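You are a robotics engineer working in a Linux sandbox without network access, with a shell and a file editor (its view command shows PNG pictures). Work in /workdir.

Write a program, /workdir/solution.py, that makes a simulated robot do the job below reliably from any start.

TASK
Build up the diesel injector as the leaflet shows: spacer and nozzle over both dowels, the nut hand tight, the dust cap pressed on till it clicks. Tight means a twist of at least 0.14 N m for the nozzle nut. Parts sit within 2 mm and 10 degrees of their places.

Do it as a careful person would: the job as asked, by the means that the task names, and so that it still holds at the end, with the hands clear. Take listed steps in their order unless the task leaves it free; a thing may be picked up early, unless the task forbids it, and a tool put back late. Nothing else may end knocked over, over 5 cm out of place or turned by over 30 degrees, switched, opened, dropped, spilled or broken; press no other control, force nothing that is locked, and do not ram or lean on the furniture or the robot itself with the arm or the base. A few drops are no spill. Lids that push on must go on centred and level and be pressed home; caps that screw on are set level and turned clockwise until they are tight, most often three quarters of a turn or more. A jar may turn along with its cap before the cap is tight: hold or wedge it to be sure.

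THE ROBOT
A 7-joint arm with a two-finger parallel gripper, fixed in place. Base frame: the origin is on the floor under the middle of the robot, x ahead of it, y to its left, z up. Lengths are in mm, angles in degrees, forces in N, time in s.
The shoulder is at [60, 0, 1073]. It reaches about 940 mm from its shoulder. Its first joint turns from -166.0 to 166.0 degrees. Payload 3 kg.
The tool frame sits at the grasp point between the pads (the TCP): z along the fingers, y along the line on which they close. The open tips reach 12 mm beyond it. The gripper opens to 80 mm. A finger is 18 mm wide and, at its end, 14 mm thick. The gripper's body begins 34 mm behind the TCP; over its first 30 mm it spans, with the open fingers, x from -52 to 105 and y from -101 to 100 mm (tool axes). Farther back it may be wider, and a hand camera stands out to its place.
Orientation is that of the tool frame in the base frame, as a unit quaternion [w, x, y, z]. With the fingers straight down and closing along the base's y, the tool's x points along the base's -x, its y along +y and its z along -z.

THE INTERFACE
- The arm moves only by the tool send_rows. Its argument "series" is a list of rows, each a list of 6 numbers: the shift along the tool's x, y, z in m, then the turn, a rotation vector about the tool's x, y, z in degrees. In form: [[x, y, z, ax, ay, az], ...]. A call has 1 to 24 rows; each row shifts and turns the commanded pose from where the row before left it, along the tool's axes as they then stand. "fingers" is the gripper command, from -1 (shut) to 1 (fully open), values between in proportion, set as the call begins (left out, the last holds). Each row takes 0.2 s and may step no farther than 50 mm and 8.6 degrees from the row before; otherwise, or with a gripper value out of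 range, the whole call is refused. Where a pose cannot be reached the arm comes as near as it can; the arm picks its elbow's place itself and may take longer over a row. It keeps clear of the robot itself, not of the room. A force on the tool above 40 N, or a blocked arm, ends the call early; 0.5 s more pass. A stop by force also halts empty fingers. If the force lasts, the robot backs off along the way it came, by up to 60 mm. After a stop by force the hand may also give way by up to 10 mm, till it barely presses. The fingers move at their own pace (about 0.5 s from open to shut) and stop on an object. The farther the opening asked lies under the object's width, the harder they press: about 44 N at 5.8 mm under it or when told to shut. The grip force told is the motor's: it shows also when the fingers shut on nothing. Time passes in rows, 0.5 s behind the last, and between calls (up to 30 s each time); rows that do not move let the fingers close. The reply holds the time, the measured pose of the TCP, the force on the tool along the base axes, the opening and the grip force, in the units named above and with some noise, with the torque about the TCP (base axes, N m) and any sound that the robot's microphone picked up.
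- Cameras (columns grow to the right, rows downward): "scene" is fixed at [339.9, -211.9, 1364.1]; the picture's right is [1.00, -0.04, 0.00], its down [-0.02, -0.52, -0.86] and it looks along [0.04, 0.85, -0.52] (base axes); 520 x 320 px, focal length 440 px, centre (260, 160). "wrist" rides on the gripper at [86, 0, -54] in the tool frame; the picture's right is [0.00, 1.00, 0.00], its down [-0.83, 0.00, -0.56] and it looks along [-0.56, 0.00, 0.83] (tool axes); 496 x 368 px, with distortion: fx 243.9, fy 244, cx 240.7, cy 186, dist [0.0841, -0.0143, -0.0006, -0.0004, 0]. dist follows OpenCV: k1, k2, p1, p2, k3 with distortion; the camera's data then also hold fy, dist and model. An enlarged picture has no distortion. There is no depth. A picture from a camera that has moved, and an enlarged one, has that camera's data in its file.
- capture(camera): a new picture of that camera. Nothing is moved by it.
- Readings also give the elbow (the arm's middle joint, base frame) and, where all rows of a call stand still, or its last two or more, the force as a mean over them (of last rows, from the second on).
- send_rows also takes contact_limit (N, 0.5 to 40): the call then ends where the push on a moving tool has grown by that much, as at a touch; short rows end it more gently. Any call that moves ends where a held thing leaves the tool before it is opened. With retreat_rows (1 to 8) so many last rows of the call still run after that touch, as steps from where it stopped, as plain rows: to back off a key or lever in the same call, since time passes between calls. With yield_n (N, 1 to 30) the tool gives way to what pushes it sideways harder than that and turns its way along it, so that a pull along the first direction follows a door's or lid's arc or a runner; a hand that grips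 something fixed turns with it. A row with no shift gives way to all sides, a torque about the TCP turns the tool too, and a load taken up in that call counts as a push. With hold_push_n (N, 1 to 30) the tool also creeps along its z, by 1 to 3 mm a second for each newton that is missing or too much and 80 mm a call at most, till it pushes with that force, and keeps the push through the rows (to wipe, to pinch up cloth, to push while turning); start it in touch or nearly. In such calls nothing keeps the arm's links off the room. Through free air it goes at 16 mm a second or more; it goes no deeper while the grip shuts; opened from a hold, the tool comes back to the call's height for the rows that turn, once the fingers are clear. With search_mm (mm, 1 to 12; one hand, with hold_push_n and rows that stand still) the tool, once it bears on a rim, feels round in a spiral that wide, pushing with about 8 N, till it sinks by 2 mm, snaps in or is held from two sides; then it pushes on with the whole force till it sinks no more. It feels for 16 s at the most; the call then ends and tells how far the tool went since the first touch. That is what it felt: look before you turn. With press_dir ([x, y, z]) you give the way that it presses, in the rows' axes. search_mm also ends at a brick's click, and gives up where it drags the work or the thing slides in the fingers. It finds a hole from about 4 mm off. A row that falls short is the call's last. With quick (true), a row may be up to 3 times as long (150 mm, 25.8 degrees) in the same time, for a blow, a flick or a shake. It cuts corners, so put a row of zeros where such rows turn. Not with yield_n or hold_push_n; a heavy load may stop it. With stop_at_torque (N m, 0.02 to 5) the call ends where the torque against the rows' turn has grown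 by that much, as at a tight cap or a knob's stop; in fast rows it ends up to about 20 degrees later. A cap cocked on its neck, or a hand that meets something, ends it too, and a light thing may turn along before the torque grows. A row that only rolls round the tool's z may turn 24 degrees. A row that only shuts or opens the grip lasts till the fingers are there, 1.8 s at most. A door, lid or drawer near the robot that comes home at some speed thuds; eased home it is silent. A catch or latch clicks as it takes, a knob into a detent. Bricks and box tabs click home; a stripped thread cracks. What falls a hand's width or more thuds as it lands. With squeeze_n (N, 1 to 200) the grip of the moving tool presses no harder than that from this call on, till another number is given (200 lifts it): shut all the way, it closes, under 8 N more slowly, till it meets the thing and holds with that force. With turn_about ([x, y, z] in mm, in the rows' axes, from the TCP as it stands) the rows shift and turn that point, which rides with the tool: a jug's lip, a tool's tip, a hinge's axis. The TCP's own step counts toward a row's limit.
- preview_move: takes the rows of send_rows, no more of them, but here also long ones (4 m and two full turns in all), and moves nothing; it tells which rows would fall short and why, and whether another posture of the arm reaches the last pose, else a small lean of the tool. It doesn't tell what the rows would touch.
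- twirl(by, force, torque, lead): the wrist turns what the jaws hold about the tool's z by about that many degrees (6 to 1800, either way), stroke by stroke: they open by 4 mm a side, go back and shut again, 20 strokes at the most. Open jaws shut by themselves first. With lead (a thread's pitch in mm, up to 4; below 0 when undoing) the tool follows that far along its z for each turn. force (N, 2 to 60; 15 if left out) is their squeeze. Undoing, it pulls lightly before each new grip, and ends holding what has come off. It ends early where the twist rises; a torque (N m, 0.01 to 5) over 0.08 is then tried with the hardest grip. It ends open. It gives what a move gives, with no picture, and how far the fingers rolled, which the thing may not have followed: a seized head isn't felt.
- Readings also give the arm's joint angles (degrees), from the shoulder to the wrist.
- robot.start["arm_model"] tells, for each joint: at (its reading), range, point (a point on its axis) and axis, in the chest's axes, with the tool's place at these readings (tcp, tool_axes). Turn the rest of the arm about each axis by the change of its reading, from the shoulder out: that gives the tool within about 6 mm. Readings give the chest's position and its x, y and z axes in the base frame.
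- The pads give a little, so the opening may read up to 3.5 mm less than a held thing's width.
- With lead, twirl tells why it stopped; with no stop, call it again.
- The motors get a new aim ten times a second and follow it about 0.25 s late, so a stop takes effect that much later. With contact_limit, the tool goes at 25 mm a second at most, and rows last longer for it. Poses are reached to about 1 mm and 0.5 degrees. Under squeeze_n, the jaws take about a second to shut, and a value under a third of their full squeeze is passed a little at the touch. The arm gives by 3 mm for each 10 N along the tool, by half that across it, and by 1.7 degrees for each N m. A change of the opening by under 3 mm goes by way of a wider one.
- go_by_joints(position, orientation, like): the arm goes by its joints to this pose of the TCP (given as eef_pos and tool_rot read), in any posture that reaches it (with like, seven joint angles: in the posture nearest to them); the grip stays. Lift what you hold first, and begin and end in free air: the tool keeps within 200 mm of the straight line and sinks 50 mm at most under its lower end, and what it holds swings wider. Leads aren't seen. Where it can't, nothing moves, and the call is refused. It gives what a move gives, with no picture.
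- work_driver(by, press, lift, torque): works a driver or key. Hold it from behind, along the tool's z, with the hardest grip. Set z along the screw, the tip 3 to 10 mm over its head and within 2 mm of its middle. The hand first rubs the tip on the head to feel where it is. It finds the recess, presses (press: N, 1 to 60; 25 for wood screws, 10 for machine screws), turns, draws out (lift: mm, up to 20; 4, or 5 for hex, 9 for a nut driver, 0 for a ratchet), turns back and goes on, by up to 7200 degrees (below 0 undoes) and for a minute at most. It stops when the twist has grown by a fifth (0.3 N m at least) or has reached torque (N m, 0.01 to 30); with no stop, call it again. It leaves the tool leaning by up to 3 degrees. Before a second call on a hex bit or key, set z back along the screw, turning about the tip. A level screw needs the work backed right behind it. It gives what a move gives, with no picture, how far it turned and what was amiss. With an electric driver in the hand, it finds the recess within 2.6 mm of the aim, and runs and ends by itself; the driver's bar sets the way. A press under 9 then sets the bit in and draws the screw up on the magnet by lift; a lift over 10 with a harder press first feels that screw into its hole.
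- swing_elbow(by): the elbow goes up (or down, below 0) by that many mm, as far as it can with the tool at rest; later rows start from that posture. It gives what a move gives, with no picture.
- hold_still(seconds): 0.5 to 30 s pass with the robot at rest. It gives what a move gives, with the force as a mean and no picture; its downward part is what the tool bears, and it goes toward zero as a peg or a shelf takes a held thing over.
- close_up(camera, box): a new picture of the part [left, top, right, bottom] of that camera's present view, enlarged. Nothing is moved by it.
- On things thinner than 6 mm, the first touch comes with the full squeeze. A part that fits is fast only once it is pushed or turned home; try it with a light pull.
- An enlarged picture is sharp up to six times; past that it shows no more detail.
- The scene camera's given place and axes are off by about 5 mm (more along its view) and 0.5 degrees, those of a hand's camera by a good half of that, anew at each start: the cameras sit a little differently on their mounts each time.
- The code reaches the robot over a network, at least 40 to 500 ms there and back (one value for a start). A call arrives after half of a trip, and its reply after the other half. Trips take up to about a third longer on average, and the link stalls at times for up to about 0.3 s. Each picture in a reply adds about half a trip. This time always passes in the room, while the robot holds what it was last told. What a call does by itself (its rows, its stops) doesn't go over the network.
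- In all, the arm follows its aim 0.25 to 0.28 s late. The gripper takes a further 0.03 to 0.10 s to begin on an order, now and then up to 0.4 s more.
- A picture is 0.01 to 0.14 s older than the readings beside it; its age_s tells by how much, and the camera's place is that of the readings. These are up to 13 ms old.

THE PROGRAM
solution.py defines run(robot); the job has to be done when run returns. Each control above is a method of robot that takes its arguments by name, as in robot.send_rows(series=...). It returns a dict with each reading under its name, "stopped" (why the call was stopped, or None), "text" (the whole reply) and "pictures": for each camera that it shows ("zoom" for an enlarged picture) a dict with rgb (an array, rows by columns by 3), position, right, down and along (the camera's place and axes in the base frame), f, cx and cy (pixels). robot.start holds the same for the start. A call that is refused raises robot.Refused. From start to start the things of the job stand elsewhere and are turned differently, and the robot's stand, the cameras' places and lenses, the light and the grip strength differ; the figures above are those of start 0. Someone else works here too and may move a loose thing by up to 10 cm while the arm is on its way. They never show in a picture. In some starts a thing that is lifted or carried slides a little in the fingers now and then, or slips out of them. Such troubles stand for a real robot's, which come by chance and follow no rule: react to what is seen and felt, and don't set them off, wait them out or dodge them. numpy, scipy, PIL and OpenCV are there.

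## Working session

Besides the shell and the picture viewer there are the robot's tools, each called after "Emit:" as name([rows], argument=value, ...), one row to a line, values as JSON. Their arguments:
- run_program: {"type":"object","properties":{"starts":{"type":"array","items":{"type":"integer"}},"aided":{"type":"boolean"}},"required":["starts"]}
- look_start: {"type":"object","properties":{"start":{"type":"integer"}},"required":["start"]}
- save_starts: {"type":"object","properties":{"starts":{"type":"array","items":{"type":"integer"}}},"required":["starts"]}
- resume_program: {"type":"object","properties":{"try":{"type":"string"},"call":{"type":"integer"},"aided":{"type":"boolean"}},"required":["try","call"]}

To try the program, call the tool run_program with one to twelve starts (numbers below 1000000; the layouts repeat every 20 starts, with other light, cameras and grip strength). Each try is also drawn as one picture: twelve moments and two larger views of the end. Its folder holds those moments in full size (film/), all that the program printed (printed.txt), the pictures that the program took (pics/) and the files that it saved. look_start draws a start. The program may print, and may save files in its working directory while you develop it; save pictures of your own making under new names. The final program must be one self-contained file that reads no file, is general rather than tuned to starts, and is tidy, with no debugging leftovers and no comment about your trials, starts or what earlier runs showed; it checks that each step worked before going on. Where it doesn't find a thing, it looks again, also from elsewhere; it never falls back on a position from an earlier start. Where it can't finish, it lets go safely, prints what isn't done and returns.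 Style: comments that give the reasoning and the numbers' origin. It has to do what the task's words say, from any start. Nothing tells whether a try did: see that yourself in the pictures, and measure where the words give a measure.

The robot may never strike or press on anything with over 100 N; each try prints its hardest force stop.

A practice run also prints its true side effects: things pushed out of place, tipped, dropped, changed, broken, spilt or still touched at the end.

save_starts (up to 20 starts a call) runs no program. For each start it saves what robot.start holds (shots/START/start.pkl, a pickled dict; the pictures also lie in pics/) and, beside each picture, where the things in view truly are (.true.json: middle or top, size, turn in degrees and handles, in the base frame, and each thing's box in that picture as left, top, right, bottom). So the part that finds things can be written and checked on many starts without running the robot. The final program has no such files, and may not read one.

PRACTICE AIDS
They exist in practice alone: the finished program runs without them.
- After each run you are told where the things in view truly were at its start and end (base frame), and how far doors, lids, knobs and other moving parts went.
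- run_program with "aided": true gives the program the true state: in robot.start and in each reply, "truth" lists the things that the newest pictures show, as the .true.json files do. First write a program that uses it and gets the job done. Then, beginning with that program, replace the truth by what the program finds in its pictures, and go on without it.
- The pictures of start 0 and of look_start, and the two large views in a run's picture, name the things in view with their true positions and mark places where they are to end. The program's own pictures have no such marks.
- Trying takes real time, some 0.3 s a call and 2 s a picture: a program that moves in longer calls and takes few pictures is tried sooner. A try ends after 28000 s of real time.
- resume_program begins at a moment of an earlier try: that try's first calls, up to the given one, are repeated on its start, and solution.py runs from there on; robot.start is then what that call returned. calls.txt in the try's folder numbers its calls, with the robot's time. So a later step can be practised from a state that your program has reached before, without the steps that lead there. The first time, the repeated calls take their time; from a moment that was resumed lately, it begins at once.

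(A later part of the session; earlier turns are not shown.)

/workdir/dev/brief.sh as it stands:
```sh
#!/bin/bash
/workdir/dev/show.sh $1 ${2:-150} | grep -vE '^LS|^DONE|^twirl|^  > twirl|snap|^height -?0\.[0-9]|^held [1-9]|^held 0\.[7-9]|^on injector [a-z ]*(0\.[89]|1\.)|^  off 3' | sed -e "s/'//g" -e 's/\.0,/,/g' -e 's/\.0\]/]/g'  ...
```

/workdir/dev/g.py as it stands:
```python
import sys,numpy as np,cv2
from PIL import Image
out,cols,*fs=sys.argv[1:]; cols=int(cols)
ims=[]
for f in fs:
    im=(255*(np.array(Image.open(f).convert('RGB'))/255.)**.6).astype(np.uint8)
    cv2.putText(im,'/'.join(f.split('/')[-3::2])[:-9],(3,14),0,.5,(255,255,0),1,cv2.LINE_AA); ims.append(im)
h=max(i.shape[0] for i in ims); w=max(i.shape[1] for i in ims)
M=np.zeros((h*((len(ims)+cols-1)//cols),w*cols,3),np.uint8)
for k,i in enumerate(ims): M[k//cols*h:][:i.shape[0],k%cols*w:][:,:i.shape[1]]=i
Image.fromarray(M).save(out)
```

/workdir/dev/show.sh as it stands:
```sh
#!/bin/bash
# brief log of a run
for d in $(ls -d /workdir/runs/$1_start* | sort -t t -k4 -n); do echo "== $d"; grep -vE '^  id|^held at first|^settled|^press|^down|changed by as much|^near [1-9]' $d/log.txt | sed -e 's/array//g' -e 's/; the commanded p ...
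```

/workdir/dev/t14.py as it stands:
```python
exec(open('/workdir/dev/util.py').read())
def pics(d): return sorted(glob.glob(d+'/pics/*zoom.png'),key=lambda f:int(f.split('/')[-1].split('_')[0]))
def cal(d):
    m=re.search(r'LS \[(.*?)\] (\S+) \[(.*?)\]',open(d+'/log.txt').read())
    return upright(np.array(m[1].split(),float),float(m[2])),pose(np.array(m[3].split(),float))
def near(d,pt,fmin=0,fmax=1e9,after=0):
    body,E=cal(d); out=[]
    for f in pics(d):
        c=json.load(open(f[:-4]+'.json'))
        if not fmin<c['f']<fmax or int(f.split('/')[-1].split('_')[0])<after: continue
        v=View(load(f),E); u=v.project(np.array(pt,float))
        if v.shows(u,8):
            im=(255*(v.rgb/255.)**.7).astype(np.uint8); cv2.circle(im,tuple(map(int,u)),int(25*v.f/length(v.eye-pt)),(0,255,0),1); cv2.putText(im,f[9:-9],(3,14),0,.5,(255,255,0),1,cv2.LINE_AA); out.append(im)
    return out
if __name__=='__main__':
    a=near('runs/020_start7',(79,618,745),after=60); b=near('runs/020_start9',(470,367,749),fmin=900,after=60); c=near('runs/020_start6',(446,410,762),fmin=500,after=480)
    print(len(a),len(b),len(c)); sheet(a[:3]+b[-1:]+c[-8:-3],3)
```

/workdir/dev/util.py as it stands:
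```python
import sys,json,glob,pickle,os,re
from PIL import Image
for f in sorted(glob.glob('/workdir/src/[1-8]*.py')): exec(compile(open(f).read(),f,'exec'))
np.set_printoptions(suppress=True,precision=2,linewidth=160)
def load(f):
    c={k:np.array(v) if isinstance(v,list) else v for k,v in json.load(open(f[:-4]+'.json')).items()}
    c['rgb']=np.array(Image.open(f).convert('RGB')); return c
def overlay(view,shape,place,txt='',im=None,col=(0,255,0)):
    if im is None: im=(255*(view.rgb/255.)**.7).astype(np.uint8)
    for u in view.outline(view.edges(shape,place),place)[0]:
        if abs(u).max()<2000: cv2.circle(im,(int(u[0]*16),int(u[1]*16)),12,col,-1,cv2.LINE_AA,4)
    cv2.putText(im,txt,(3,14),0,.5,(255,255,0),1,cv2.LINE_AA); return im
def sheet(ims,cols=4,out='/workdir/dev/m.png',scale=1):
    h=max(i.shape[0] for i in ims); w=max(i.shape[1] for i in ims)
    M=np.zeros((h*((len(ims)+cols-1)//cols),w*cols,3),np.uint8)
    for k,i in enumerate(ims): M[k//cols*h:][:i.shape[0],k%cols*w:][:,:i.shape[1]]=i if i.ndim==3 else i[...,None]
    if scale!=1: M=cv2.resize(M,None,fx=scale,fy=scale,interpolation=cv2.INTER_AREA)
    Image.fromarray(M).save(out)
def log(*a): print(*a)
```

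```bash
cd /workdir; dev/brief.sh 021 200 | grep -v '^ off 3 \[[^]]*\] *$' | cut -c1-170 | awk '/start2$/{skip=1} /start1[01]?$/{skip=0} !skip'
```

```text
== /workdir/runs/021_start1
survey 37.2 0 [(spacer, [579, 394, 744], 0), (nozzle, [770, 162, 758], 0), (nut, [740, 46, 762], 0), (dust cap, [514, -9, 753], 0)]
choose 22.4 32.0 wrist 44 lean 0 open 30 pen 0.0
above [(1.4, spacer, ([-0.92, 3.58, 0.56]))]
grip 16.9 [-0.15 -0.32 12.87] at [577.32 397.47 740.03] -160.8 0
DROPPED spacer [ 629.7 -128.6 820.1]
survey 77.1 0 [(spacer, [597, -181, 750], 0), (nozzle, [770, 162, 759], 0), (nut, [740, 45, 762], 0), (dust cap, [515, -9, 753], 0)]
choose 8.0 27.4 wrist 106 lean 0 open 30 pen 0.0
above [(1.18, spacer, ([-0.69, 3.7 , -0.54]))]
grip 16.8 [ 0.48 -0.42 13.46] at [ 595.59 -176.64 743.84] 29.7 0
survey 136.3 0 [(nozzle, [770, 162, 758], 0), (nut, [740, 46, 762], 0), (dust cap, [515, -9, 753], 0)]
choose 15.3 25.5 wrist -3 lean -12 open 26 pen 6.0
above [(1.42, nozzle, ([-1.2 , 2.66, -0.02]))]
grip 8.2 [ 5.46 0.03 26.04] at [768.19 164.41 740.2 ] -161.8 0
 off 5 [ 1. 18.67 -0.47] time_s: 162.7 [-6.9, 65.2, 5.7, 29.8, -13, 118.7, -11.1]
 > send_rows 164.1 None thud [-0.7, -0.4, -0.6] 49.6
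DROPPED nozzle [725.1 -93. 961.1]
survey 168.7 0 [(nozzle, [763, -91, 747], 101), (nut, [740, 45, 762], 0), (dust cap, [515, -9, 753], 0)]
choose 4.1 14.5 wrist 13 lean -25 open 30 pen 9.2
above [(1.16, nozzle, ([-2.04, 3.8 , 0.43]))]
near 0.75 [-0.31 0.12 0.5 ]
survey 193.2 0 [(nozzle, [763, -91, 747], 101), (nut, [740, 46, 762], 0), (dust cap, [515, -9, 753], 0)]
choose 17.7 13.6 wrist 13 lean -1 open 30 pen 18.1
above [(1.07, nozzle, ([-1.58, 3.89, -0.26]))]
grip 7.0 [-27.61 -0.96 2.04] at [779.07 -84.81 751.25] -57.8 101
choose 14.9 -3.9 wrist 169 lean 10 open 26 pen 34.6
put down [784.02 -35.28 755.82] 90.3793243752743
survey 238.6 0 [(nozzle, [780, -38, 747], 102), (nut, [740, 45, 762], 0), (dust cap, [515, -9, 753], 0)]
choose 8.3 6.7 wrist 78 lean -25 open 50 pen 21.2
above [(1.15, nozzle, ([-2.26, 3.56, 0.53]))]
grip 36.8 [ 2.39 19.16 5.38] at [759.98 -29.02 750.65] 82.1 101
choose 15.1 -3.0 wrist 58 lean -14 open 49 pen 34.8
put down [777.96 -31.5 756.53] 100.90607145876187
survey 276.6 0 [(nozzle, [781, -37, 747], 100), (nut, [740, 45, 762], 0), (dust cap, [515, -9, 753], 0)]
choose 6.6 5.3 wrist 56 lean -25 open 50 pen 21.2
above [(1.13, nozzle, ([-2.07, 3.56, -0.09]))]
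grip 37.2 [ 2.62 18.75 4.51] at [763.68 -22.63 750.84] 55.8 101
choose 16.0 -2.5 wrist 56 lean -14 open 49 pen 34.4
put down [777.95 -30.94 755.82] 101.22170130355602
survey 315.4 0 [(nozzle, [780, -37, 747], 100), (nut, [740, 45, 762], 0), (dust cap, [515, -9, 753], 0)]
choose 6.7 5.3 wrist 55 lean -25 open 50 pen 21.2
above [(1.12, nozzle, ([-1.72, 3.45, -0.01]))]
grip 37.5 [ 3.11 18.62 4.41] at [763.75 -22.34 751.25] 138.4 101
choose 15.0 -2.5 wrist 55 lean -14 open 50 pen 34.4
put down [778.13 -30.53 755.76] 101.0813537918437
survey 354.0 0 [(nozzle, [781, -35, 747], 101), (nut, [740, 46, 762], 0), (dust cap, [515, -9, 753], 0)]
choose 6.9 5.5 wrist 54 lean -25 open 50 pen 21.2
above [(1.14, nozzle, ([-1.8 , 3.02, 0.34]))]
grip 37.2 [ 1.64 17.93 4.77] at [765. -20.51 750.89] 52.7 101
choose 12.4 -2.2 wrist 54 lean -11 open 49 pen 34.1
put down [776.97 -30.95 755.73] 100.77652275011818
survey 390.5 0 [(nozzle, [780, -36, 747], 101), (nut, [740, 45, 762], 0), (dust cap, [515, -10, 753], 0)]
choose 8.1 6.8 wrist 52 lean -25 open 50 pen 21.2
above [(1.15, nozzle, ([-2.14, 3.83, 0.2 ]))]
near 0.99 [ 0.12 0.35 -0.27]
grip 37.3 [ 2.17 18.25 4.2 ] at [763.73 -20.04 750.76] 55.8 101
choose 12.1 -2.4 wrist 51 lean -14 open 49 pen 34.4
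put down [777.46 -30.99 755.36] 101.05975252782012
survey 425.2 0 [(nozzle, [780, -37, 747], 101), (nut, [740, 45, 762], 0), (dust cap, [515, -9, 753], 0)]
choose 8.8 7.5 wrist 50 lean -25 open 50 pen 21.2
above [(1.12, nozzle, ([-2.59, 3.87, 0.37]))]
near 0.99 [-0.11 0.28 -0.15]
grip 37.2 [ 2.49 18.73 4.5 ] at [763.69 -20.71 750.97] 58.8 101
choose 13.6 -2.7 wrist 50 lean -17 open 49 pen 34.7
put down [777.75 -31.48 755.95] 101.45938999346772
survey 460.7 0 [(nozzle, [780, -38, 747], 101), (nut, [740, 45, 762], 0), (dust cap, [515, -9, 753], 0)]
choose 9.8 8.5 wrist 49 lean -25 open 50 pen 21.2
above [(1.14, nozzle, ([-2.2 , 3.54, -0.04]))]
grip 37.2 [ 1.97 18.37 4.12] at [764.29 -21.27 750.84] 92.3 101
choose 12.3 -2.6 wrist 48 lean -17 open 49 pen 34.6
put down [777.19 -31.59 755.34] 101.2745177859197
survey 497.3 0 [(nozzle, [780, -37, 747], 102), (nut, [740, 45, 762], 0), (dust cap, [515, -9, 753], 0)]
choose 10.4 9.1 wrist 48 lean -25 open 50 pen 21.2
above [(1.13, nozzle, ([-2.03, 3.71, -0.03]))]
grip 37.3 [ 2.18 18.33 4.56] at [765.02 -19.51 750.92] 98.5 102
choose 12.8 -2.8 wrist 47 lean -17 open 49 pen 34.8
put down [777.24 -31.57 756.14] 101.82055234504462
survey 531.8 0 [(nozzle, [780, -37, 747], 101), (nut, [740, 46, 762], 0), (dust cap, [515, -9, 753], 0)]
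choose 11.1 9.8 wrist 47 lean -25 open 50 pen 21.2
above [(1.12, nozzle, ([-1.81, 3.38, 0.33]))]
near 0.93 [-0.18 0.45 -0.41]
grip 37.3 [ 2.71 19.09 4.81] at [766.21 -19.29 750.47] 53.8 101
choose 12.2 -2.6 wrist 46 lean -17 open 49 pen 34.5
put down [778.05 -31.81 756.18] 101.09144226792223
survey 568.0 0 [(nozzle, [782, -36, 747], 101), (nut, [740, 45, 762], 0), (dust cap, [515, -9, 753], 0)]
choose 9.9 8.6 wrist 42 lean -25 open 50 pen 21.2
above [(1.11, nozzle, ([-1.93, 3.88, -0.03]))]
near 0.97 [-0.37 0.2 0.38]
grip 37.0 [ 3.12 19.23 5.07] at [767.87 -18.04 751.1 ] 44.2 101
choose 12.1 -2.9 wrist 41 lean -20 open 49 pen 34.8
put down [778.04 -32.19 756.76] 101.45266783079295
survey 606.3 0 [(nozzle, [781, -37, 747], 101), (nut, [740, 45, 762], 0), (dust cap, [515, -9, 753], 0)]
choose 9.8 8.5 wrist 42 lean -25 open 50 pen 21.2
above [(1.13, nozzle, ([-1.95, 3.88, 0. ]))]
near 0.96 [-0.19 -0.15 -0.01]
grip 37.0 [ 2.31 18.28 3.8 ] at [767.83 -19.13 750.7 ] 44.0 101
choose 13.3 -3.1 wrist 61 lean -14 open 49 pen 34.9
put down [777.35 -30.67 754.98] 101.22415980941658
survey 644.0 0 [(nozzle, [779, -35, 747], 100), (nut, [739, 46, 762], 0), (dust cap, [514, -9, 753], 0)]
choose 6.8 5.4 wrist 58 lean -25 open 50 pen 21.2
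above [(1.14, nozzle, ([-1.18, 3.41, 0.06]))]
grip 37.3 [ 2.88 18.33 4.7 ] at [762.81 -20.83 750.62] 63.6 101
choose 14.8 -2.5 wrist 58 lean -14 open 49 pen 34.4
put down [777.68 -30.44 756.07] 101.13469168736565
survey 681.1 0 [(nozzle, [781, -34, 747], 100), (nut, [739, 46, 762], 0), (dust cap, [515, -9, 753], 0)]
choose 6.9 5.5 wrist 54 lean -25 open 50 pen 21.2
above [(1.13, nozzle, ([-1.53, 3.18, -0.25]))]
grip 37.2 [ 2.49 19.04 4.07] at [764.39 -19.77 750.97] 134.8 101
choose 12.4 -2.4 wrist 54 lean -11 open 49 pen 34.3
put down [778.45 -30.88 755.17] 101.13833235377558
== /workdir/runs/021_start10
survey 37.6 0 [(spacer, [224, 432, 745], 0), (nozzle, [256, 477, 759], 0), (nut, [195, 499, 763], 0), (dust cap, [346, 631, 754], 0)]
choose 14.4 31.9 wrist 31 lean 0 open 30 pen 0.0
above [(1.39, spacer, ([-0.48, 1.84, -0.12]))]
grip 17.0 [-0.18 0.64 13.38] at [223.21 433.63 739.82] 54.1 0
DROPPED spacer [254.7 562.6 837.5]
survey 72.5 0 [(spacer, [246, 438, 745], 0), (nozzle, [256, 477, 759], 0), (nut, [195, 499, 763], 0), (dust cap, [346, 630, 754], 0)]
choose 14.2 31.8 wrist 27 lean 0 open 30 pen 0.0
above [(1.43, spacer, ([-0.76, 1.74, -0.17]))]
grip 16.9 [ 0.75 0.95 12.55] at [244.73 439.71 739.95] -122.3 0
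grip 16.9 [-0.34 -0.98 13.84] at [343.96 512.72 847.56] -44.9 1
on injector spacer 0.73 [0.32 0.38 0.01] 0.2 -0.2
survey 148.9 0 [(nozzle, [255, 477, 759], 0), (nut, [195, 499, 763], 0), (dust cap, [345, 630, 753], 0)]
choose 10.7 29.9 wrist -36 lean 0 open 26 pen 0.0
above [(1.44, nozzle, ([-0.44, 1.68, 0.25]))]
grip 7.8 [-0.56 -0.21 28.19] at [254.93 479. 739.91] 26.7 0
DROPPED nozzle [446.1 313.2 836. ]
survey 408.5 6 [(nut, [192, 500, 763], 0), (dust cap, [343, 631, 754], 0)]
== /workdir/runs/021_start11
survey 41.3 0 [(spacer, [130, 404, 745], 0), (nozzle, [333, 236, 758], 0), (nut, [374, 218, 761], 0), (dust cap, [411, 266, 754], 0)]
choose 28.9 32.0 wrist 43 lean 0 open 30 pen 0.0
above [(1.34, spacer, ([-2.08, -2.44, -0.16]))]
grip 17.4 [ 0.48 -0.27 12.97] at [127.89 401.28 739.73] -35.1 0
 > send_rows 71.5 stopped in row 8: the held thing left the tool None [-0.3, -0.6, -0.7] 0.0
DROPPED spacer [276.1 453.2 838.9]
survey 209.2 3 [(spacer, [237, 461, 749], 88), (nozzle, [333, 237, 758], 0), (nut, [374, 218, 762], 0), (dust cap, [411, 266, 754], 0)]
choose 4.3 -4.9 wrist 68 lean 0 open 16 pen 29.0
above [(1.15, spacer, ([-2.95, 0.88, -0.68]))]
grip 9.9 [-4.26 4.58 4.64] at [230.45 459.06 748.05] 131.7 90
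choose 18.4 1.6 wrist 73 lean 1 open 30 pen 30.1
 > send_rows 239.8 stopped in row 1: the held thing left the tool None [-0.7, 0.2, 2.2] 0.0
survey 346.1 2 [(spacer, [235, 461, 749], 84), (nozzle, [333, 237, 758], 0), (nut, [375, 219, 762], 0), (dust cap, [412, 266, 754], 0)]
choose 4.3 -5.0 wrist 71 lean 0 open 16 pen 29.0
above [(0.98, spacer, ([-1.55, -1.51, -0.79]))]
near 0.97 [-0.25 0.23 -0.46]
grip 10.1 [-4.26 5.1 4.52] at [229.05 456.46 748.18] 131.5 90
choose 18.4 1.6 wrist 73 lean 1 open 30 pen 30.1
put down [233.11 382.76 753.47] 90.12455002899759
survey 385.5 0 [(spacer, [232, 387, 749], 87), (nozzle, [333, 236, 758], 0), (nut, [374, 218, 762], 0), (dust cap, [411, 266, 754], 0)]
choose 18.4 23.2 wrist 161 lean -15 open 30 pen 7.7
above [(0.88, spacer, ([-2.31, -3.22, -0.82]))]
near 0.84 [-0.11 0.09 -0.33]
grip 17.1 [0.89 0.15 6.13] at [232.15 385.88 746.38] -58.3 84
choose 20.8 0.3 wrist 159 lean 7 open 30 pen 30.5
put down [232.81 388.06 754.94] 90.59266814146102
survey 430.2 0 [(spacer, [236, 391, 749], 85), (nozzle, [333, 236, 758], 0), (nut, [374, 218, 762], 0), (dust cap, [411, 266, 754], 0)]
choose 14.1 23.2 wrist 158 lean -15 open 30 pen 7.7
above [(0.91, spacer, ([-2.32, -3.31, -0.73]))]
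near 0.87 [-1.04 -0.67 -1.16]
grip 17.3 [0.33 0.74 6.27] at [235.76 389.13 746.24] -61.3 84
choose 21.0 0.5 wrist 156 lean 7 open 30 pen 30.4
put down [233.03 388.71 755.04] 89.82846439926078
survey 476.2 0 [(spacer, [234, 393, 750], 88), (nozzle, [333, 236, 758], 0), (nut, [374, 217, 761], 0), (dust cap, [411, 265, 754], 0)]
choose 15.0 23.2 wrist 156 lean -15 open 30 pen 7.7
above [(0.89, spacer, ([-2.3 , -2.69, -1.02]))]
near 0.82 [ 0.31 0.5 -0.12]
 > send_rows 503.6 stopped in row 4: the force on the tool passed its limit at 40 N (the readings are from after the stop) None [1, 0.6, 0.8] 30.4
survey 514.0 0 [(spacer, [234, 393, 750], 87), (nozzle, [333, 236, 758], 0), (nut, [374, 217, 762], 0), (dust cap, [411, 265, 754], 0)]
choose 18.3 18.0 wrist -24 lean 15 open 30 pen 13.3
above [(0.87, spacer, ([-1.78, -2.02, -0.34]))]
grip 17.3 [6.83 0.12 8.94] at [229.25 388.34 747.72] 124.0 89
choose 24.0 12.5 wrist -23 lean -32 open 30 pen 18.8
put down [228.45 384.37 757.13] 42.49262026693024
 off 5 [ -38.04 58.11 -106.57] time_s: 552.4 [107.2, -3.3, -29.7, 134.8, 147.6, -32.8, -115.7]
 off 5 [ 169.88 -154.72 -105.77] time_s: 624.4 [107.3, -3.2, -29.4, 134.6, 147.7, -33, -115.4]
 off 5 [-218.27 237.63 -94.77] time_s: 707.4 [54.4, -6.4, 10.6, 134.5, 164.8, -32.4, -142.7]
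 off 5 [ -50.53 -129.25 -95.27] time_s: 769.4 [54.1, -5.6, 11.2, 133.7, 164.3, -33, -140]
 off 5 [-149.8 -15.05 -92.17] time_s: 821.6 [71.9, -5.6, -9, 132.9, 164.8, -32.4, -150.7]
 off 5 [ 86.74 -168.67 -91.67] time_s: 880.4 [72, -5.2, -8.2, 132.5, 164.2, -32.7, -148.8]
 off 5 [-186.82 112.92 -90.57] time_s: 930.4 [76.2, -5.5, -14, 132.4, 164.9, -32.5, -151.9]
survey 932.3 6 [(spacer, [466, 462, 749], 90), (nut, [374, 217, 761], 0), (dust cap, [410, 266, 753], 0)]
choose: none 5 2
 off 5 [ 0. -0.5 -6.47] 
```

```bash
cd /workdir && python3 - <<'EOF'
import pickle,glob,numpy as np
np.set_printoptions(suppress=True,precision=2)
for f in sorted(glob.glob('/workdir/shots/*/start.pkl'))[:2]:
    d=pickle.load(open(f,'rb'))
    for k,v in d['arm_model'].items(): print(k,np.array(v))
    print(d['chest position'],d['elbow'],d['eef_pos'])
EOF
dev/brief.sh 021 200 | grep -v '^ off 3 \[[^]]*\] *$' | cut -c1-170 | awk '/start2$/{skip=0} /start1[01]?$/{skip=1} !skip' | grep -v '^above \[(1'
```

```text
at [ 77.48 -23.69   0.8  134.55   0.34  69.15  78.08]
range [[-164.  164.]
 [ -99.   99.]
 [-164.  164.]
 [   6.  174.]
 [-164.  164.]
 [ -33.  179.]
 [-209.  119.]]
point [[  60.     0.     0. ]
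 [  60.     0.     0. ]
 [  32.5 -123.9  289.4]
 [  47.7  -49.9  322.5]
 [ 127.3  330.   262.9]
 [ 127.3  330.   262.9]
 [ 145.5  416.1  155.8]]
axis [[ 0.    0.    1.  ]
 [-0.98  0.22  0.  ]
 [-0.09 -0.39  0.92]
 [-0.98  0.2  -0.01]
 [ 0.19  0.91 -0.36]
 [-0.98  0.21  0.  ]
 [ 0.   -0.   -1.  ]]
slides [False False False False False False False]
tcp [145.5 416.1  55.8]
tool_axes [[-1. -0.  0.]
 [-0.  1. -0.]
 [ 0. -0. -1.]]
[0.0, 0.0, 1073.1] [49.4, -50.4, 1397.3] [145.3, 416.0, 1128.8]
at [ -4.1  -43.5   -7.58 150.87  -5.46  72.49  -7.98]
range [[-164.  164.]
 [ -99.   99.]
 [-164.  164.]
 [   6.  174.]
 [-164.  164.]
 [ -33.  179.]
 [-209.  119.]]
point [[  60.     0.     0. ]
 [  60.     0.     0. ]
 [-157.    15.6  229.2]
 [ -98.6    0.5  285.5]
 [ 287.5  -61.5  248. ]
 [ 287.5  -61.5  248. ]
 [ 374.5  -73.7  141. ]]
axis [[ 0.    0.    1.  ]
 [ 0.07  1.    0.  ]
 [-0.69  0.05  0.73]
 [ 0.17  0.98  0.09]
 [ 0.94 -0.13 -0.3 ]
 [ 0.14  0.99  0.  ]
 [-0.    0.   -1.  ]]
slides [False False False False False False False]
tcp [374.5 -73.7  41. ]
tool_axes [[-1. -0.  0.]
 [-0.  1.  0.]
 [-0.  0. -1.]]
[0.1, 0.1, 1072.8] [-97.0, 0.5, 1357.2] [374.5, -73.6, 1114.1]
== /workdir/runs/021_start2
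survey 39.2 0 [(spacer, [362, 623, 745], 0), (nozzle, [301, 687, 758], 0), (nut, [245, 406, 762], 0), (dust cap, [96, 493, 752], 0)]
choose 9.9 29.2 wrist -22 lean 0 open 30 pen 0.0
grip 17.3 [-0.84 -0.08 14.29] at [361.15 621.53 739.21] 87.9 0
 off 5 [ 121.58 -106.6 0.23] time_s: 83.4 [74, 76.1, 11.5, 27.8, -19.8, 95.1, 3]
DROPPED spacer [255.9 713.3 839.1]
 off 5 [ -0.3 -4.6 -20.33] time_s: 87.2 [77.6, 68.3, -1.1, 26.9, -8.3, 102.6, -0.5]
survey 161.2 2 [(spacer, [260, 716, 744], 0), (nozzle, [300, 687, 758], 0), (nut, [244, 406, 762], 0), (dust cap, [97, 494, 753], 0)]
choose 5.9 20.8 wrist 42 lean 0 open 24 pen 4.0
grip 17.0 [-0.08 0.66 13.28] at [258.22 715.11 739.22] 101.8 0
grip 17.1 [ 1.84 -0.61 13.18] at [238.27 617.7 847.11] 135.0 1
survey 237.6 0 [(nozzle, [301, 687, 758], 0), (nut, [245, 406, 762], 0), (dust cap, [96, 493, 752], 0)]
choose 13.3 26.2 wrist 120 lean 0 open 26 pen 5.0
grip 7.8 [ 0. 0.39 34.43] at [299.77 685.24 738.76] 146.9 0
 off 5 [ 8.23 -6.06 0.17] time_s: 270.3 [103.3, 72.4, -26, 27, -9.4, 99.5, -84.9]
 > send_rows 271.4 None thud [0.1, 0, 0.2] 49.7
DROPPED nozzle [ 96.4 746.5 940.6]
survey 327.5 1 [(nozzle, [86, 753, 750], 101), (nut, [245, 406, 762], 0), (dust cap, [96, 494, 753], 0)]
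choose 15.5 9.2 wrist 74 lean 1 open 30 pen 18.1
above [(0.98, nozzle, ([-1.12, -1. , 0.56]))]
near 0.93 [-0.04 -0.14 0.21]
grip 16.8 [9.68 0.25 2.72] at [102.06 744.35 754.71] -105.7 102
choose 16.5 1.0 wrist 78 lean -11 open 29 pen 30.7
put down [109.2 582.65 754.12] 89.66055438817884
survey 370.0 0 [(nozzle, [97, 586, 747], 101), (nut, [245, 406, 762], 0), (dust cap, [96, 493, 752], 0)]
choose 12.6 23.0 wrist 75 lean 40 open 30 pen 8.7
grip 7.0 [16.24 -0.22 21.71] at [113.77 578.54 750.71] -105.4 102
choose 24.4 20.4 wrist -25 lean -41 open 26 pen 10.9
put down [ 95.12 579. 769.59] 20.672764531400116
survey 412.6 0 [(nozzle, [96, 578, 758], 0), (nut, [245, 406, 762], 0), (dust cap, [96, 493, 752], 0)]
choose 27.1 31.3 wrist -23 lean 0 open 26 pen 0.0
grip 7.9 [ 0.13 -0.55 26.48] at [ 95.1 577.39 739.12] 36.9 0
height 6.63
height 6.73
height 6.88
height 6.62
survey 586.1 0 [(nut, [245, 406, 761], 0), (dust cap, [96, 493, 752], 0)]
choose 32.6 31.3 wrist -24 lean 0 open 39 pen 0.0
above []
survey 605.6 0 [(nut, [272, 312, 761], 0), (dust cap, [96, 493, 752], 0)]
choose 49.1 31.9 wrist 30 lean 0 open 39 pen 0.0
grip 24.2 [ 1.22 0.54 33.63] at [270.86 312.04 739.17] 49.1 0
 off 5 [ 22.37 -73.43 -0.8 ] time_s: 639.7 [94.5, 62, -24.3, 32.4, 3.7, 119.7, -39.7]
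 > send_rows 640.8 None thud [-0.4, 0.6, -0.2] 50.3
DROPPED nut [ 157.1 659.6 1005.6]
survey 645.5 0 [(nut, [-33, 875, 754], 90), (dust cap, [96, 493, 752], 0)]
choose 13.0 -9.3 wrist 152 lean 40 open 57 pen 22.0
above [(0.89, nut, ([ 0.23, 0.99, -0.5 ])), (0.88, nut, ([ 0.22, 0.98, -0.54]))]
 off 5 [ 0.39 -6.32 1. ] 
 off 5 [ 13.53 37.45 -41.23] time_s: 684.8 [105.5, 68.7, -16, 27.3, -6.2, 71.9, -96.4]
survey 708.8 1 [(nut, [-33, 876, 753], 91), (dust cap, [96, 493, 753], 0)]
choose 12.7 -19.7 wrist 152 lean 40 open 57 pen 22.0
above [(0.89, nut, ([0.1 , 0.55, 0.63])), (0.86, nut, ([ 0.13, 0.33, -0.09]))]
 off 5 [ 0.81 -5.54 -0.29] 
 off 5 [ 13.43 41.15 -41.13] time_s: 744.5 [108.6, 69.8, -27.1, 27.9, 4.1, 70.4, -101.1]
survey 769.5 1 [(nut, [-33, 876, 754], 94), (dust cap, [96, 493, 753], 0)]
choose 23.1 -40.6 wrist 151 lean 40 open 51 pen 34.0 rank 12
above [(0.86, nut, ([ 0.51, 0.2 , -1.13])), (0.86, nut, ([ 0.49, 0.15, -1.26]))]
near 0.88 [-0.06 0.2 0.17]
grip 44.6 [-10.23 -23.15 13.44] at [-52.95 886.28 753.21] 64.0 91
choose 15.3 -1.1 wrist 151 lean 37 open 57 pen 32.0
put down [-34.69 827.59 769.84] 90.47207449984012
survey 821.2 0 [(nut, [-35, 826, 753], 92), (dust cap, [96, 494, 753], 0)]
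choose 10.0 7.0 wrist 152 lean 40 open 57 pen 22.0
grip 44.6 [ -2.27 -23.17 2.01] at [-55.24 835.76 754.27] -147.1 93
choose 14.6 -2.2 wrist 170 lean 28 open 57 pen 33.0
put down [-45.06 818.44 756.51] 93.2323278751898
survey 866.1 0 [(nut, [-44, 815, 754], 93), (dust cap, [96, 494, 753], 0)]
choose 13.0 10.2 wrist -9 lean -25 open 57 pen 21.2
grip 45.0 [ 1.14 22.07 2.49] at [-66.04 818.21 753.74] -127.3 93
choose 15.5 -0.6 wrist -10 lean -23 open 57 pen 32.1
put down [-56.92 806.72 756.33] 92.72327553787947
survey 902.0 0 [(nut, [-56, 807, 754], 93), (dust cap, [97, 494, 753], 0)]
choose 14.7 10.2 wrist -10 lean -25 open 57 pen 21.2
above [(0.99, nut, ([-0.21, 0.26, -1.31]))]
grip 45.2 [-0.09 22.45 1.03] at [-78.35 809.88 753.91] -127.2 93
choose 15.1 -0.5 wrist -11 lean -20 open 57 pen 32.0
put down [-67.21 795.7 754.98] 92.88839004396328
survey 938.0 0 [(nut, [-65, 797, 754], 86), (dust cap, [97, 494, 753], 0)]
choose 14.1 10.2 wrist -12 lean -25 open 57 pen 21.2
grip 44.8 [ 2.45 23.39 3.33] at [-89.6 797.09 753.24] 86.2 90
choose 15.9 0.5 wrist -10 lean -17 open 57 pen 30.9
put down [-76.78 786.66 756.8 ] 90.26539824373206
survey 973.4 0 [(nut, [-75, 784, 754], 93), (dust cap, [96, 494, 753], 0)]
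choose 13.3 10.2 wrist -10 lean -25 open 57 pen 21.2
above [(0.94, nut, ([-0.2 , -0. , -1.23])), (0.94, nut, ([-0.21, -0.04, -1.19]))]
grip 44.7 [ 0.21 22.98 1.52] at [-97.28 786. 753.72] -126.5 93
choose 16.0 -0.2 wrist -11 lean -14 open 57 pen 31.6
put down [-87.87 774.85 754.96] 92.70809314667844
survey 1010.2 0 [(nut, [-86, 774, 753], 88), (dust cap, [96, 494, 753], 0)]
choose 10.8 11.3 wrist 79 lean -25 open 39 pen 5.3
grip 26.6 [-26.65 0.27 14.76] at [-108.62 774.99 752.7 ] 85.2 90
choose 28.7 26.7 wrist 139 lean 58 open 39 pen 4.4
 > send_rows 1037.9 stopped in row 1: the held thing left the tool None [0.4, -0.1, 2] 0.0
survey 1349.0 6 [(nut, [-86, 777, 753], 95), (dust cap, [95, 493, 753], 0)]
choose 13.8 16.4 wrist 72 lean -25 open 39 pen 5.3
grip 26.9 [-28.3 -0.34 13.94] at [-108.29 782.05 754.29] 80.7 94
choose 36.8 25.0 wrist 131 lean 58 open 39 pen 6.2
 > send_rows 1384.2 stopped in row 13: the held thing left the tool None [-0.2, -0.1, -0.2] 0.1
survey 1394.4 0 [(nut, [-82, 834, 753], 93), (dust cap, [96, 494, 753], 0)]
choose 20.7 -5.8 wrist -25 lean -25 open 57 pen 21.2 rank 2
above [(0.99, nut, ([-0.11, 0.35, -0.56])), (0.99, nut, ([-0.07, 0.43, -0.63]))]
grip 45.1 [ 1.23 21.74 1.13] at [-103.69 842.11 754.49] 73.7 95
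choose 12.9 -1.2 wrist -24 lean -20 open 57 pen 32.5
put down [-78.15 786.47 755.52] 94.47019153841619
survey 1431.2 0 [(nut, [-75, 785, 753], 91), (dust cap, [97, 494, 753], 0)]
choose 8.3 20.9 wrist 66 lean -33 open 39 pen 2.7
grip 27.1 [-24.75 -0.31 17.19] at [-98. 791.44 754.32] 74.3 94
choose 33.9 26.9 wrist 125 lean 55 open 39 pen 4.2
put down [-89.83 772.97 771.01] 6.275893618008908
survey 1475.2 0 [(nut, [-90, 772, 762], 0), (dust cap, [96, 494, 753], 0)]
choose 30.1 23.0 wrist -24 lean -12 open 39 pen 6.0
grip 23.9 [ 7.87 -0.37 31.88] at [-90.07 771.68 739.48] 40.8 0
survey 1646.0 0 [(dust cap, [96, 493, 752], 0)]
choose 38.7 32.0 wrist 41 lean 0 open 34 pen 0.0
grip 20.5 [-0.17 0.42 17.16] at [ 95.37 492.77 739.34] 0.0 0
DROPPED dust cap [259.6 513.3 840.1]
survey 1677.2 0 [(dust cap, [246, 487, 753], 0)]
choose 17.4 32.0 wrist 47 lean 0 open 34 pen 0.0
grip 20.5 [-0.46 0.02 17.36] at [245.42 486.53 739.34] -0.0 0
```

```bash
cd /workdir && cat > dev/t16.py <<'EOF'
exec(open('/workdir/dev/t14.py').read().split("if __name__")[0])
a=near('runs/021_start10',(422,304,755),fmin=700,after=140); b=near('runs/021_start11',(237,461,749),fmin=400,after=50)
print(len(a),len(b)); sheet(a[:4]+b[:8],4)
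EOF
python3 dev/t16.py; grep '^  id \[4[12].\. *[23][019].\.' runs/021_start10/log.txt | cut -c1-200;  grep '^  id \[2[34].\. *4[56].\.' runs/021_start11/log.txt | cut -c1-200 | head
```

```text
17 34
  id [413. 308. 752.] [(0.04, 'dust cap', 0), (0.05, 'nozzle', 0), (0.28, 'nozzle', 100)]
  id [427. 297. 752.] [(0.19, 'nozzle', 0), (0.12, 'dust cap', 0), (0.4, 'nozzle', 96)]
  id [412. 313. 752.] [(0.1, 'dust cap', 0), (0.09, 'nozzle', 0), (0.39, 'nozzle', 106)]
  id [422. 293. 752.] [(0.18, 'dust cap', 0), (-0.03, 'nozzle', 0), (0.35, 'nozzle', 96)]
  id [236. 465. 752.] [(0.31, 'spacer', 0), (0.11, 'nozzle', 0), (0.61, 'spacer', 95)]
  id [235. 462. 752.] [(0.29, 'spacer', 0), (-0.01, 'dust cap', 0), (0.67, 'spacer', 85)]
  id [238. 465. 752.] [(0.39, 'nozzle', 0), (0.35, 'spacer', 0), (0.82, 'spacer', 88)]
  id [237. 461. 749.] [(0.11, 'spacer', 0), (-0.11, 'nozzle', 0), (1.15, 'spacer', 89)]
  id [231. 459. 752.] [(0.28, 'spacer', 0), (0.02, 'dust cap', 0), (0.84, 'spacer', 84), (0.43, 'nozzle', 102)]
  id [235. 461. 749.] [(0.19, 'spacer', 0), (-0.05, 'nozzle', 0), (0.98, 'spacer', 91)]
```

View /workdir/dev/m.png

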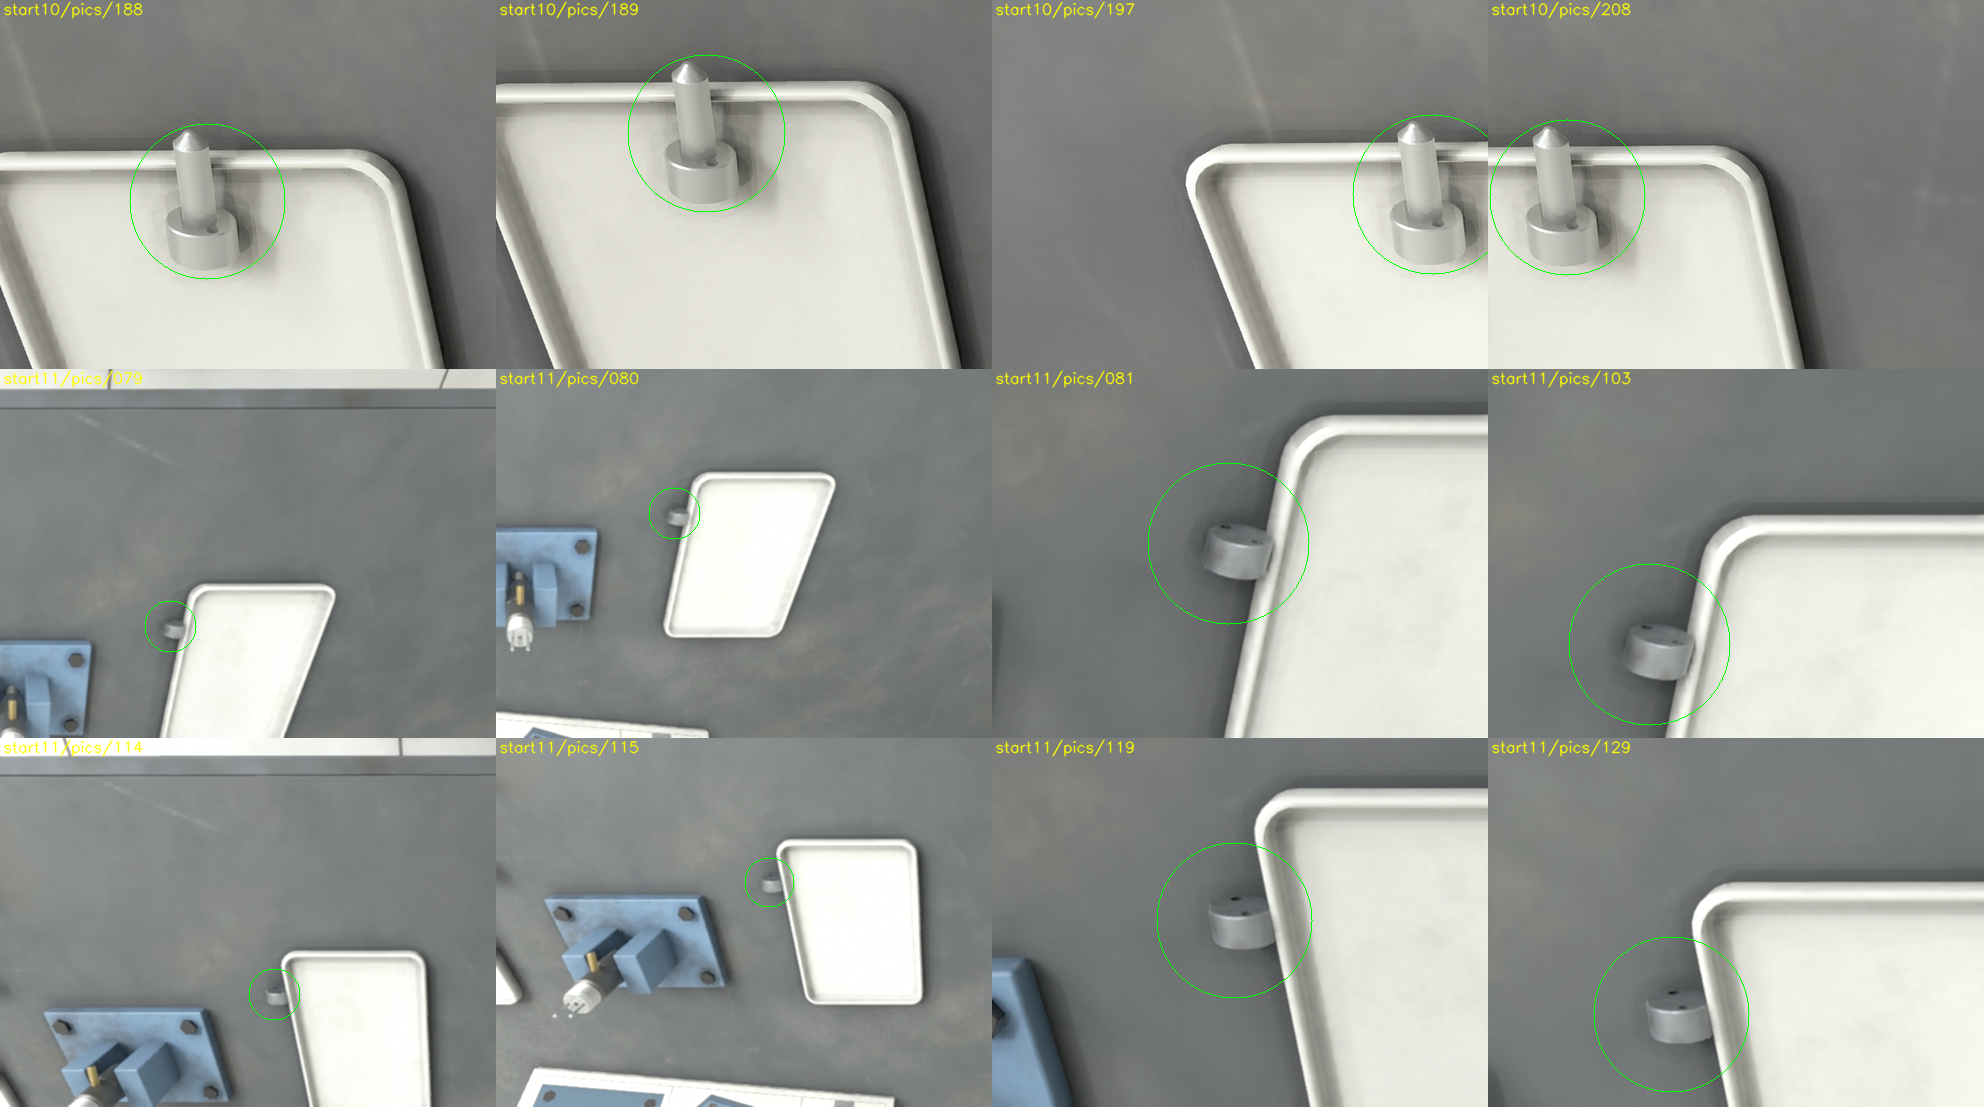

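```bash
cd /workdir && sed -n '/survey 412.6/,/survey 586/p' runs/021_start2/log.txt | grep -v '^  id\|^held at' | cut -c1-150; sed -n '/send_rows 1037.9/,/survey 1349/p' runs/021_start2/log.txt | grep -E "id \[ *-(8|7|9)[0-9]\. +7[6-9]|survey" | cut -c1-200; awk '$2>425 && $2<500' runs/021_start2/calls.txt | grep -n close_up | tr '\n' ';'
```

```text
survey 412.6 0 [('nozzle', [96.0, 578.0, 758.0], 0), ('nut', [245.0, 406.0, 762.0], 0), ('dust cap', [96.0, 493.0, 752.0], 0)]
choose 27.1 31.3 wrist -23 lean 0 open 26 pen 0.0 rank 0
  off 3 [ 0.01  1.99 -3.03]  
above [(1.42, 'nozzle', array([-0.36, -0.41,  0.09]))]
  off 3 [ 1.87 -3.7   1.11]  
near 1.41 [-0.06  0.03  0.22]
grip 7.9 [ 0.13 -0.55 26.48] at [ 95.1  577.39 739.12] 36.9 0
held 1.12 [ 0.15  0.06 26.45] [   0.3    -0.64 -105.31]
held 0.93 [-0.38  0.33 26.73] [  0.11   0.29 -75.47]
held 1.0 [ 0.22 -0.11 26.67] [   0.19   -0.43 -109.76]
settled [-0.21  0.17 -0.3 ]
  > send_rows 469.1 stopped in row 7: the force on the tool changed by as much as was asked; the commanded pose now lies on the row's line, as far alo
down [0.39 0.17 6.6 ] [ 0.7 -0.4  1.2]
held 0.94 [-0.64  0.59 26.63] [ -0.02   0.2  -70.13]
height 6.63
held 1.03 [-0.32  0.22 26.84] [-0.02 -0.   -0.4 ]
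held 0.94 [ 0.11  0.38 26.55] [   0.4    -0.49 -119.95]
held 0.98 [-0.2   0.38 26.52] [   0.29   -0.25 -169.89]
settled [ 0.52 -0.04 -0.05]
  > send_rows 495.1 stopped in row 6: the force on the tool changed by as much as was asked; the commanded pose now lies on the row's line, as far alo
down [0.22 0.36 6.45] [-0.7  0.1  1.2]
held 0.92 [-0.28  0.53 26.44] [ -0.19  -0.39 -70.97]
height 6.73
held 0.97 [-0.33  0.24 26.36] [0.12 0.04 0.65]
held 0.97 [ 0.22  0.09 26.46] [   0.22   -0.54 -110.08]
held 0.94 [-0.67  0.53 26.41] [  0.15   0.24 -69.95]
settled [-0.22 -0.16 -0.34]
  > send_rows 522.4 stopped in row 6: the force on the tool changed by as much as was asked; the commanded pose now lies on the row's line, as far alo
down [0.98 0.64 6.56] [-0.6 -1.   1.2]
held 1.0 [ 0.01  0.02 25.99] [   0.49   -0.59 -120.9 ]
height 6.88
held 1.01 [ 0.19  0.13 26.83] [   1.4    -0.23 -169.87]
held 0.99 [-0.49  0.72 26.55] [  0.09   0.14 -69.29]
held 1.06 [ 0.19 -0.15 26.37] [   0.63   -0.55 -105.07]
settled [-0.1   0.04  0.5 ]
  > send_rows 543.7 stopped in row 6: the force on the tool changed by as much as was asked; the commanded pose now lies on the row's line, as far alo
down [-1.   -0.16  6.9 ] [-0.3  0.3  1.6]
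held 0.94 [-0.31  0.42 26.36] [ -0.01   0.58 -74.99]
height 6.62
held 0.89 [-0.57  0.38 26.77] [ 0.06 -0.   -0.17]
held 0.98 [ 0.16  0.23 26.44] [   0.28   -0.65 -115.32]
held 0.97 [-0.09  0.51 26.67] [  0.22   0.46 -65.04]
settled [ 0.22  0.39 -0.5 ]
  > send_rows 573.3 stopped in row 8: the force on the tool changed by as much as was asked; the commanded pose now lies on the row's line, as far alo
down [-0.58  0.29 -0.5 ] [-1.1 -1.   1.3]
held 1.0 [ 0.25  0.24 26.53] [   0.57   -0.88 -120.32]
height -0.35
on injector nozzle 1.25 [ 0.16  0.27 10.11] 0.4 -0.7
DONE nozzle 578.7
survey 586.1 0 [('nut', [245.0, 406.0, 761.0], 0), ('dust cap', [96.0, 493.0, 752.0], 0)]
  id [-78. 768. 751.] [(0.08, 'dust cap', 0), (-0.38, 'nut', 0), (0.3, 'nut', 93), (0.26, 'nut', 93)]
  id [-73. 768. 751.] [(0.12, 'dust cap', 0), (-0.12, 'nut', 0), (1.17, 'nut', 95), (1.17, 'nut', 95)]
survey 1349.0 6 [('nut', [-86.0, 777.0, 753.0], 95), ('dust cap', [95.0, 493.0, 753.0], 0)]
3:295 426.1 s close_up;11:303 434.8 s close_up;17:309 444.4 s close_up;20:312 448.5 s close_up;23:315 453.0 s close_up;40:332 470.1 s close_up;43:335 472.7 s close_up;46:338 476.5 s close_up;49:341 480.3 s close_up;66:358 496.1 s close_up;69:361 498.9 s close_up;
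```

```bash
cd /workdir && ls runs/021_start2/pics | sort -n | awk -F_ '$1>=270 && $1<=385' | tr '\n' ' '; python3 dev/g.py dev/m.png 4 $(ls runs/021_start2/pics/*zoom.png | awk -F/ '{split($4,a,"_"); if (a[1]+0>=1) print a[1]+0, $0}' | sort -n | awk '$1>=285 && $1<=365 {print $2}' | head -12)
```

```text
273_zoom.json 273_zoom.png 279_zoom.json 279_zoom.png 294_zoom.json 294_zoom.png 295_zoom.json 295_zoom.png 296_zoom.json 296_zoom.png 297_zoom.json 297_zoom.png 303_zoom.json 303_zoom.png 308_zoom.json 308_zoom.png 325_zoom.json 325_zoom.png 326_zoom.json 326_zoom.png 327_zoom.json 327_zoom.png 328_zoom.json 328_zoom.png 335_zoom.json 335_zoom.png 344_zoom.json 344_zoom.png 350_zoom.json 350_zoom.png 353_zoom.json 353_zoom.png 356_zoom.json 356_zoom.png 374_zoom.json 374_zoom.png 377_zoom.json 377_zoom.png 380_zoom.json 380_zoom.png 384_zoom.json 384_zoom.png 
```

View /workdir/dev/m.png

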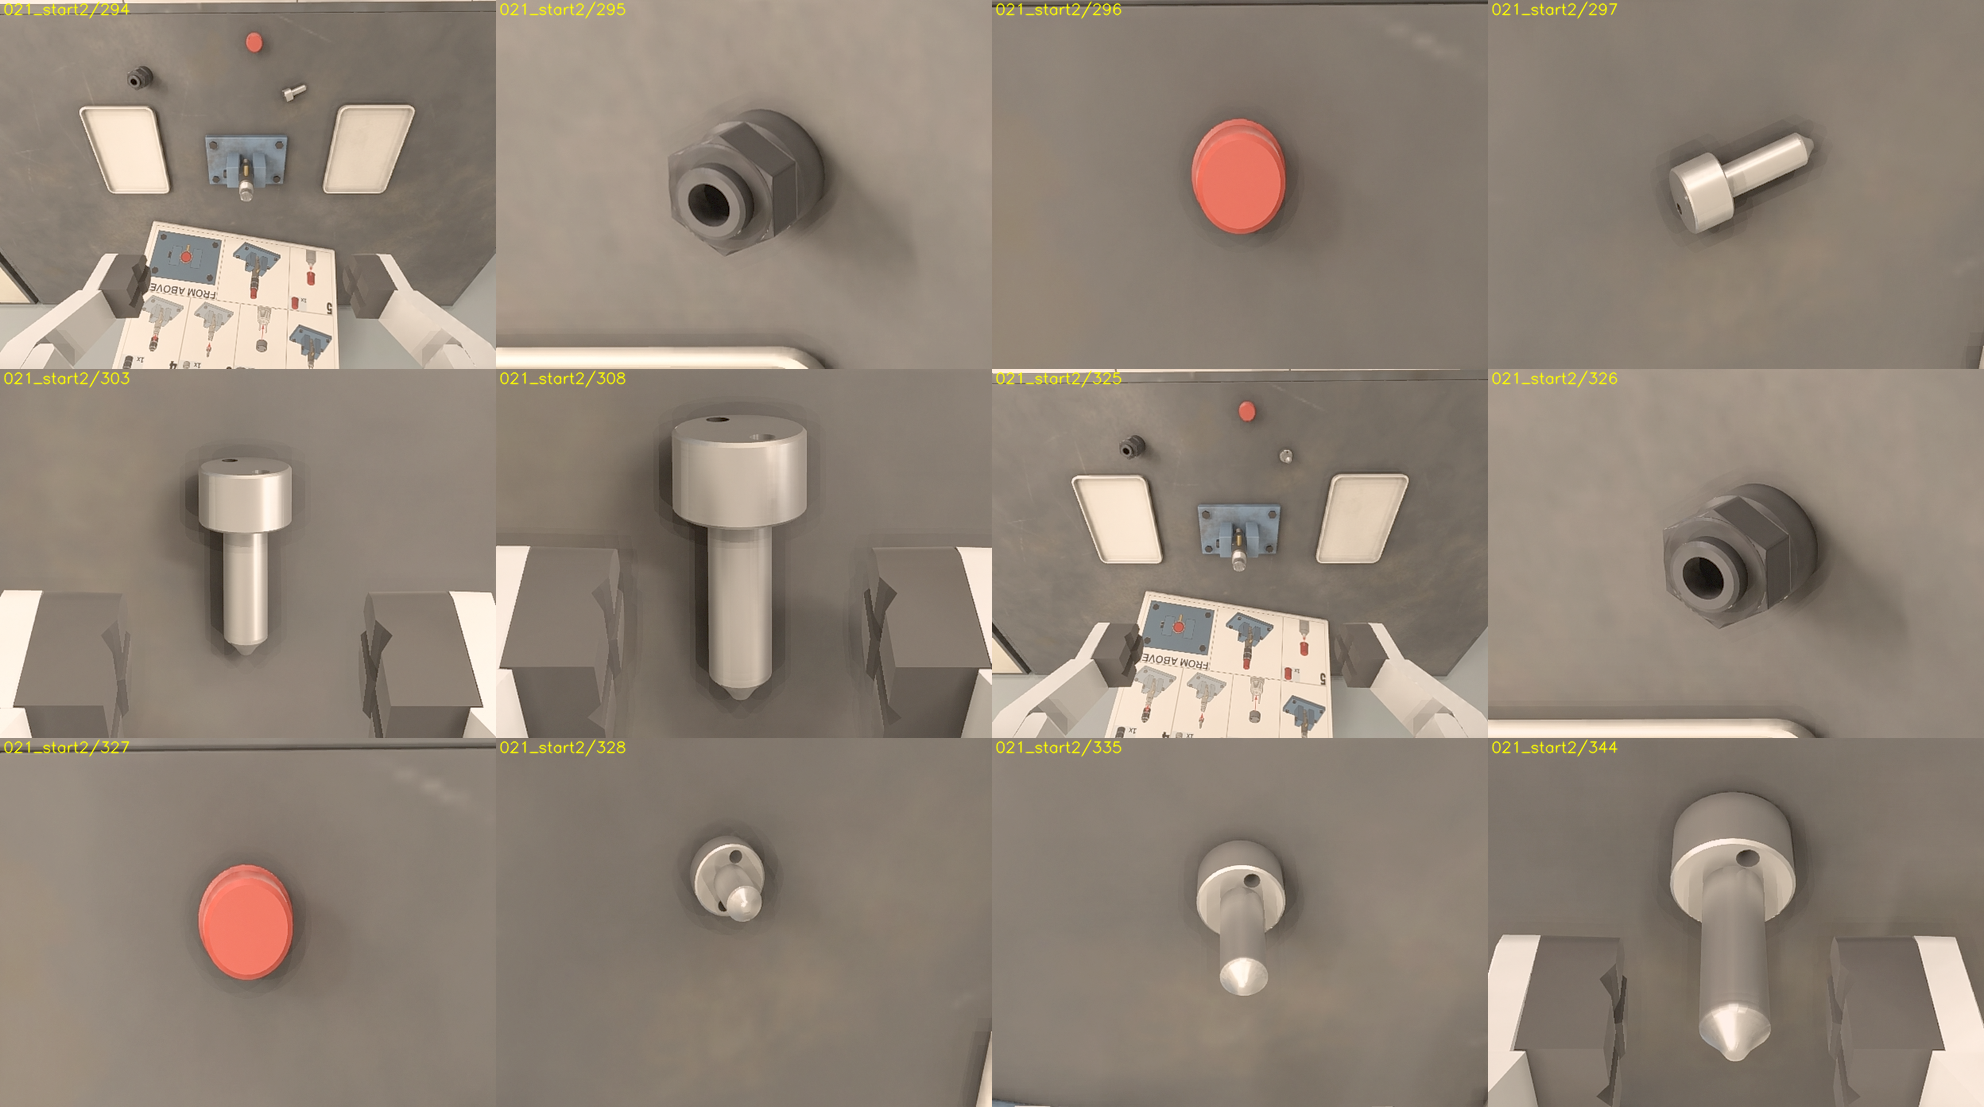

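```bash
cd /workdir && python3 dev/g.py dev/m.png 3 $(for n in 350 353 356 374 377 380; do echo runs/021_start2/pics/${n}_zoom.png; done)
```

```text
(no output)
```

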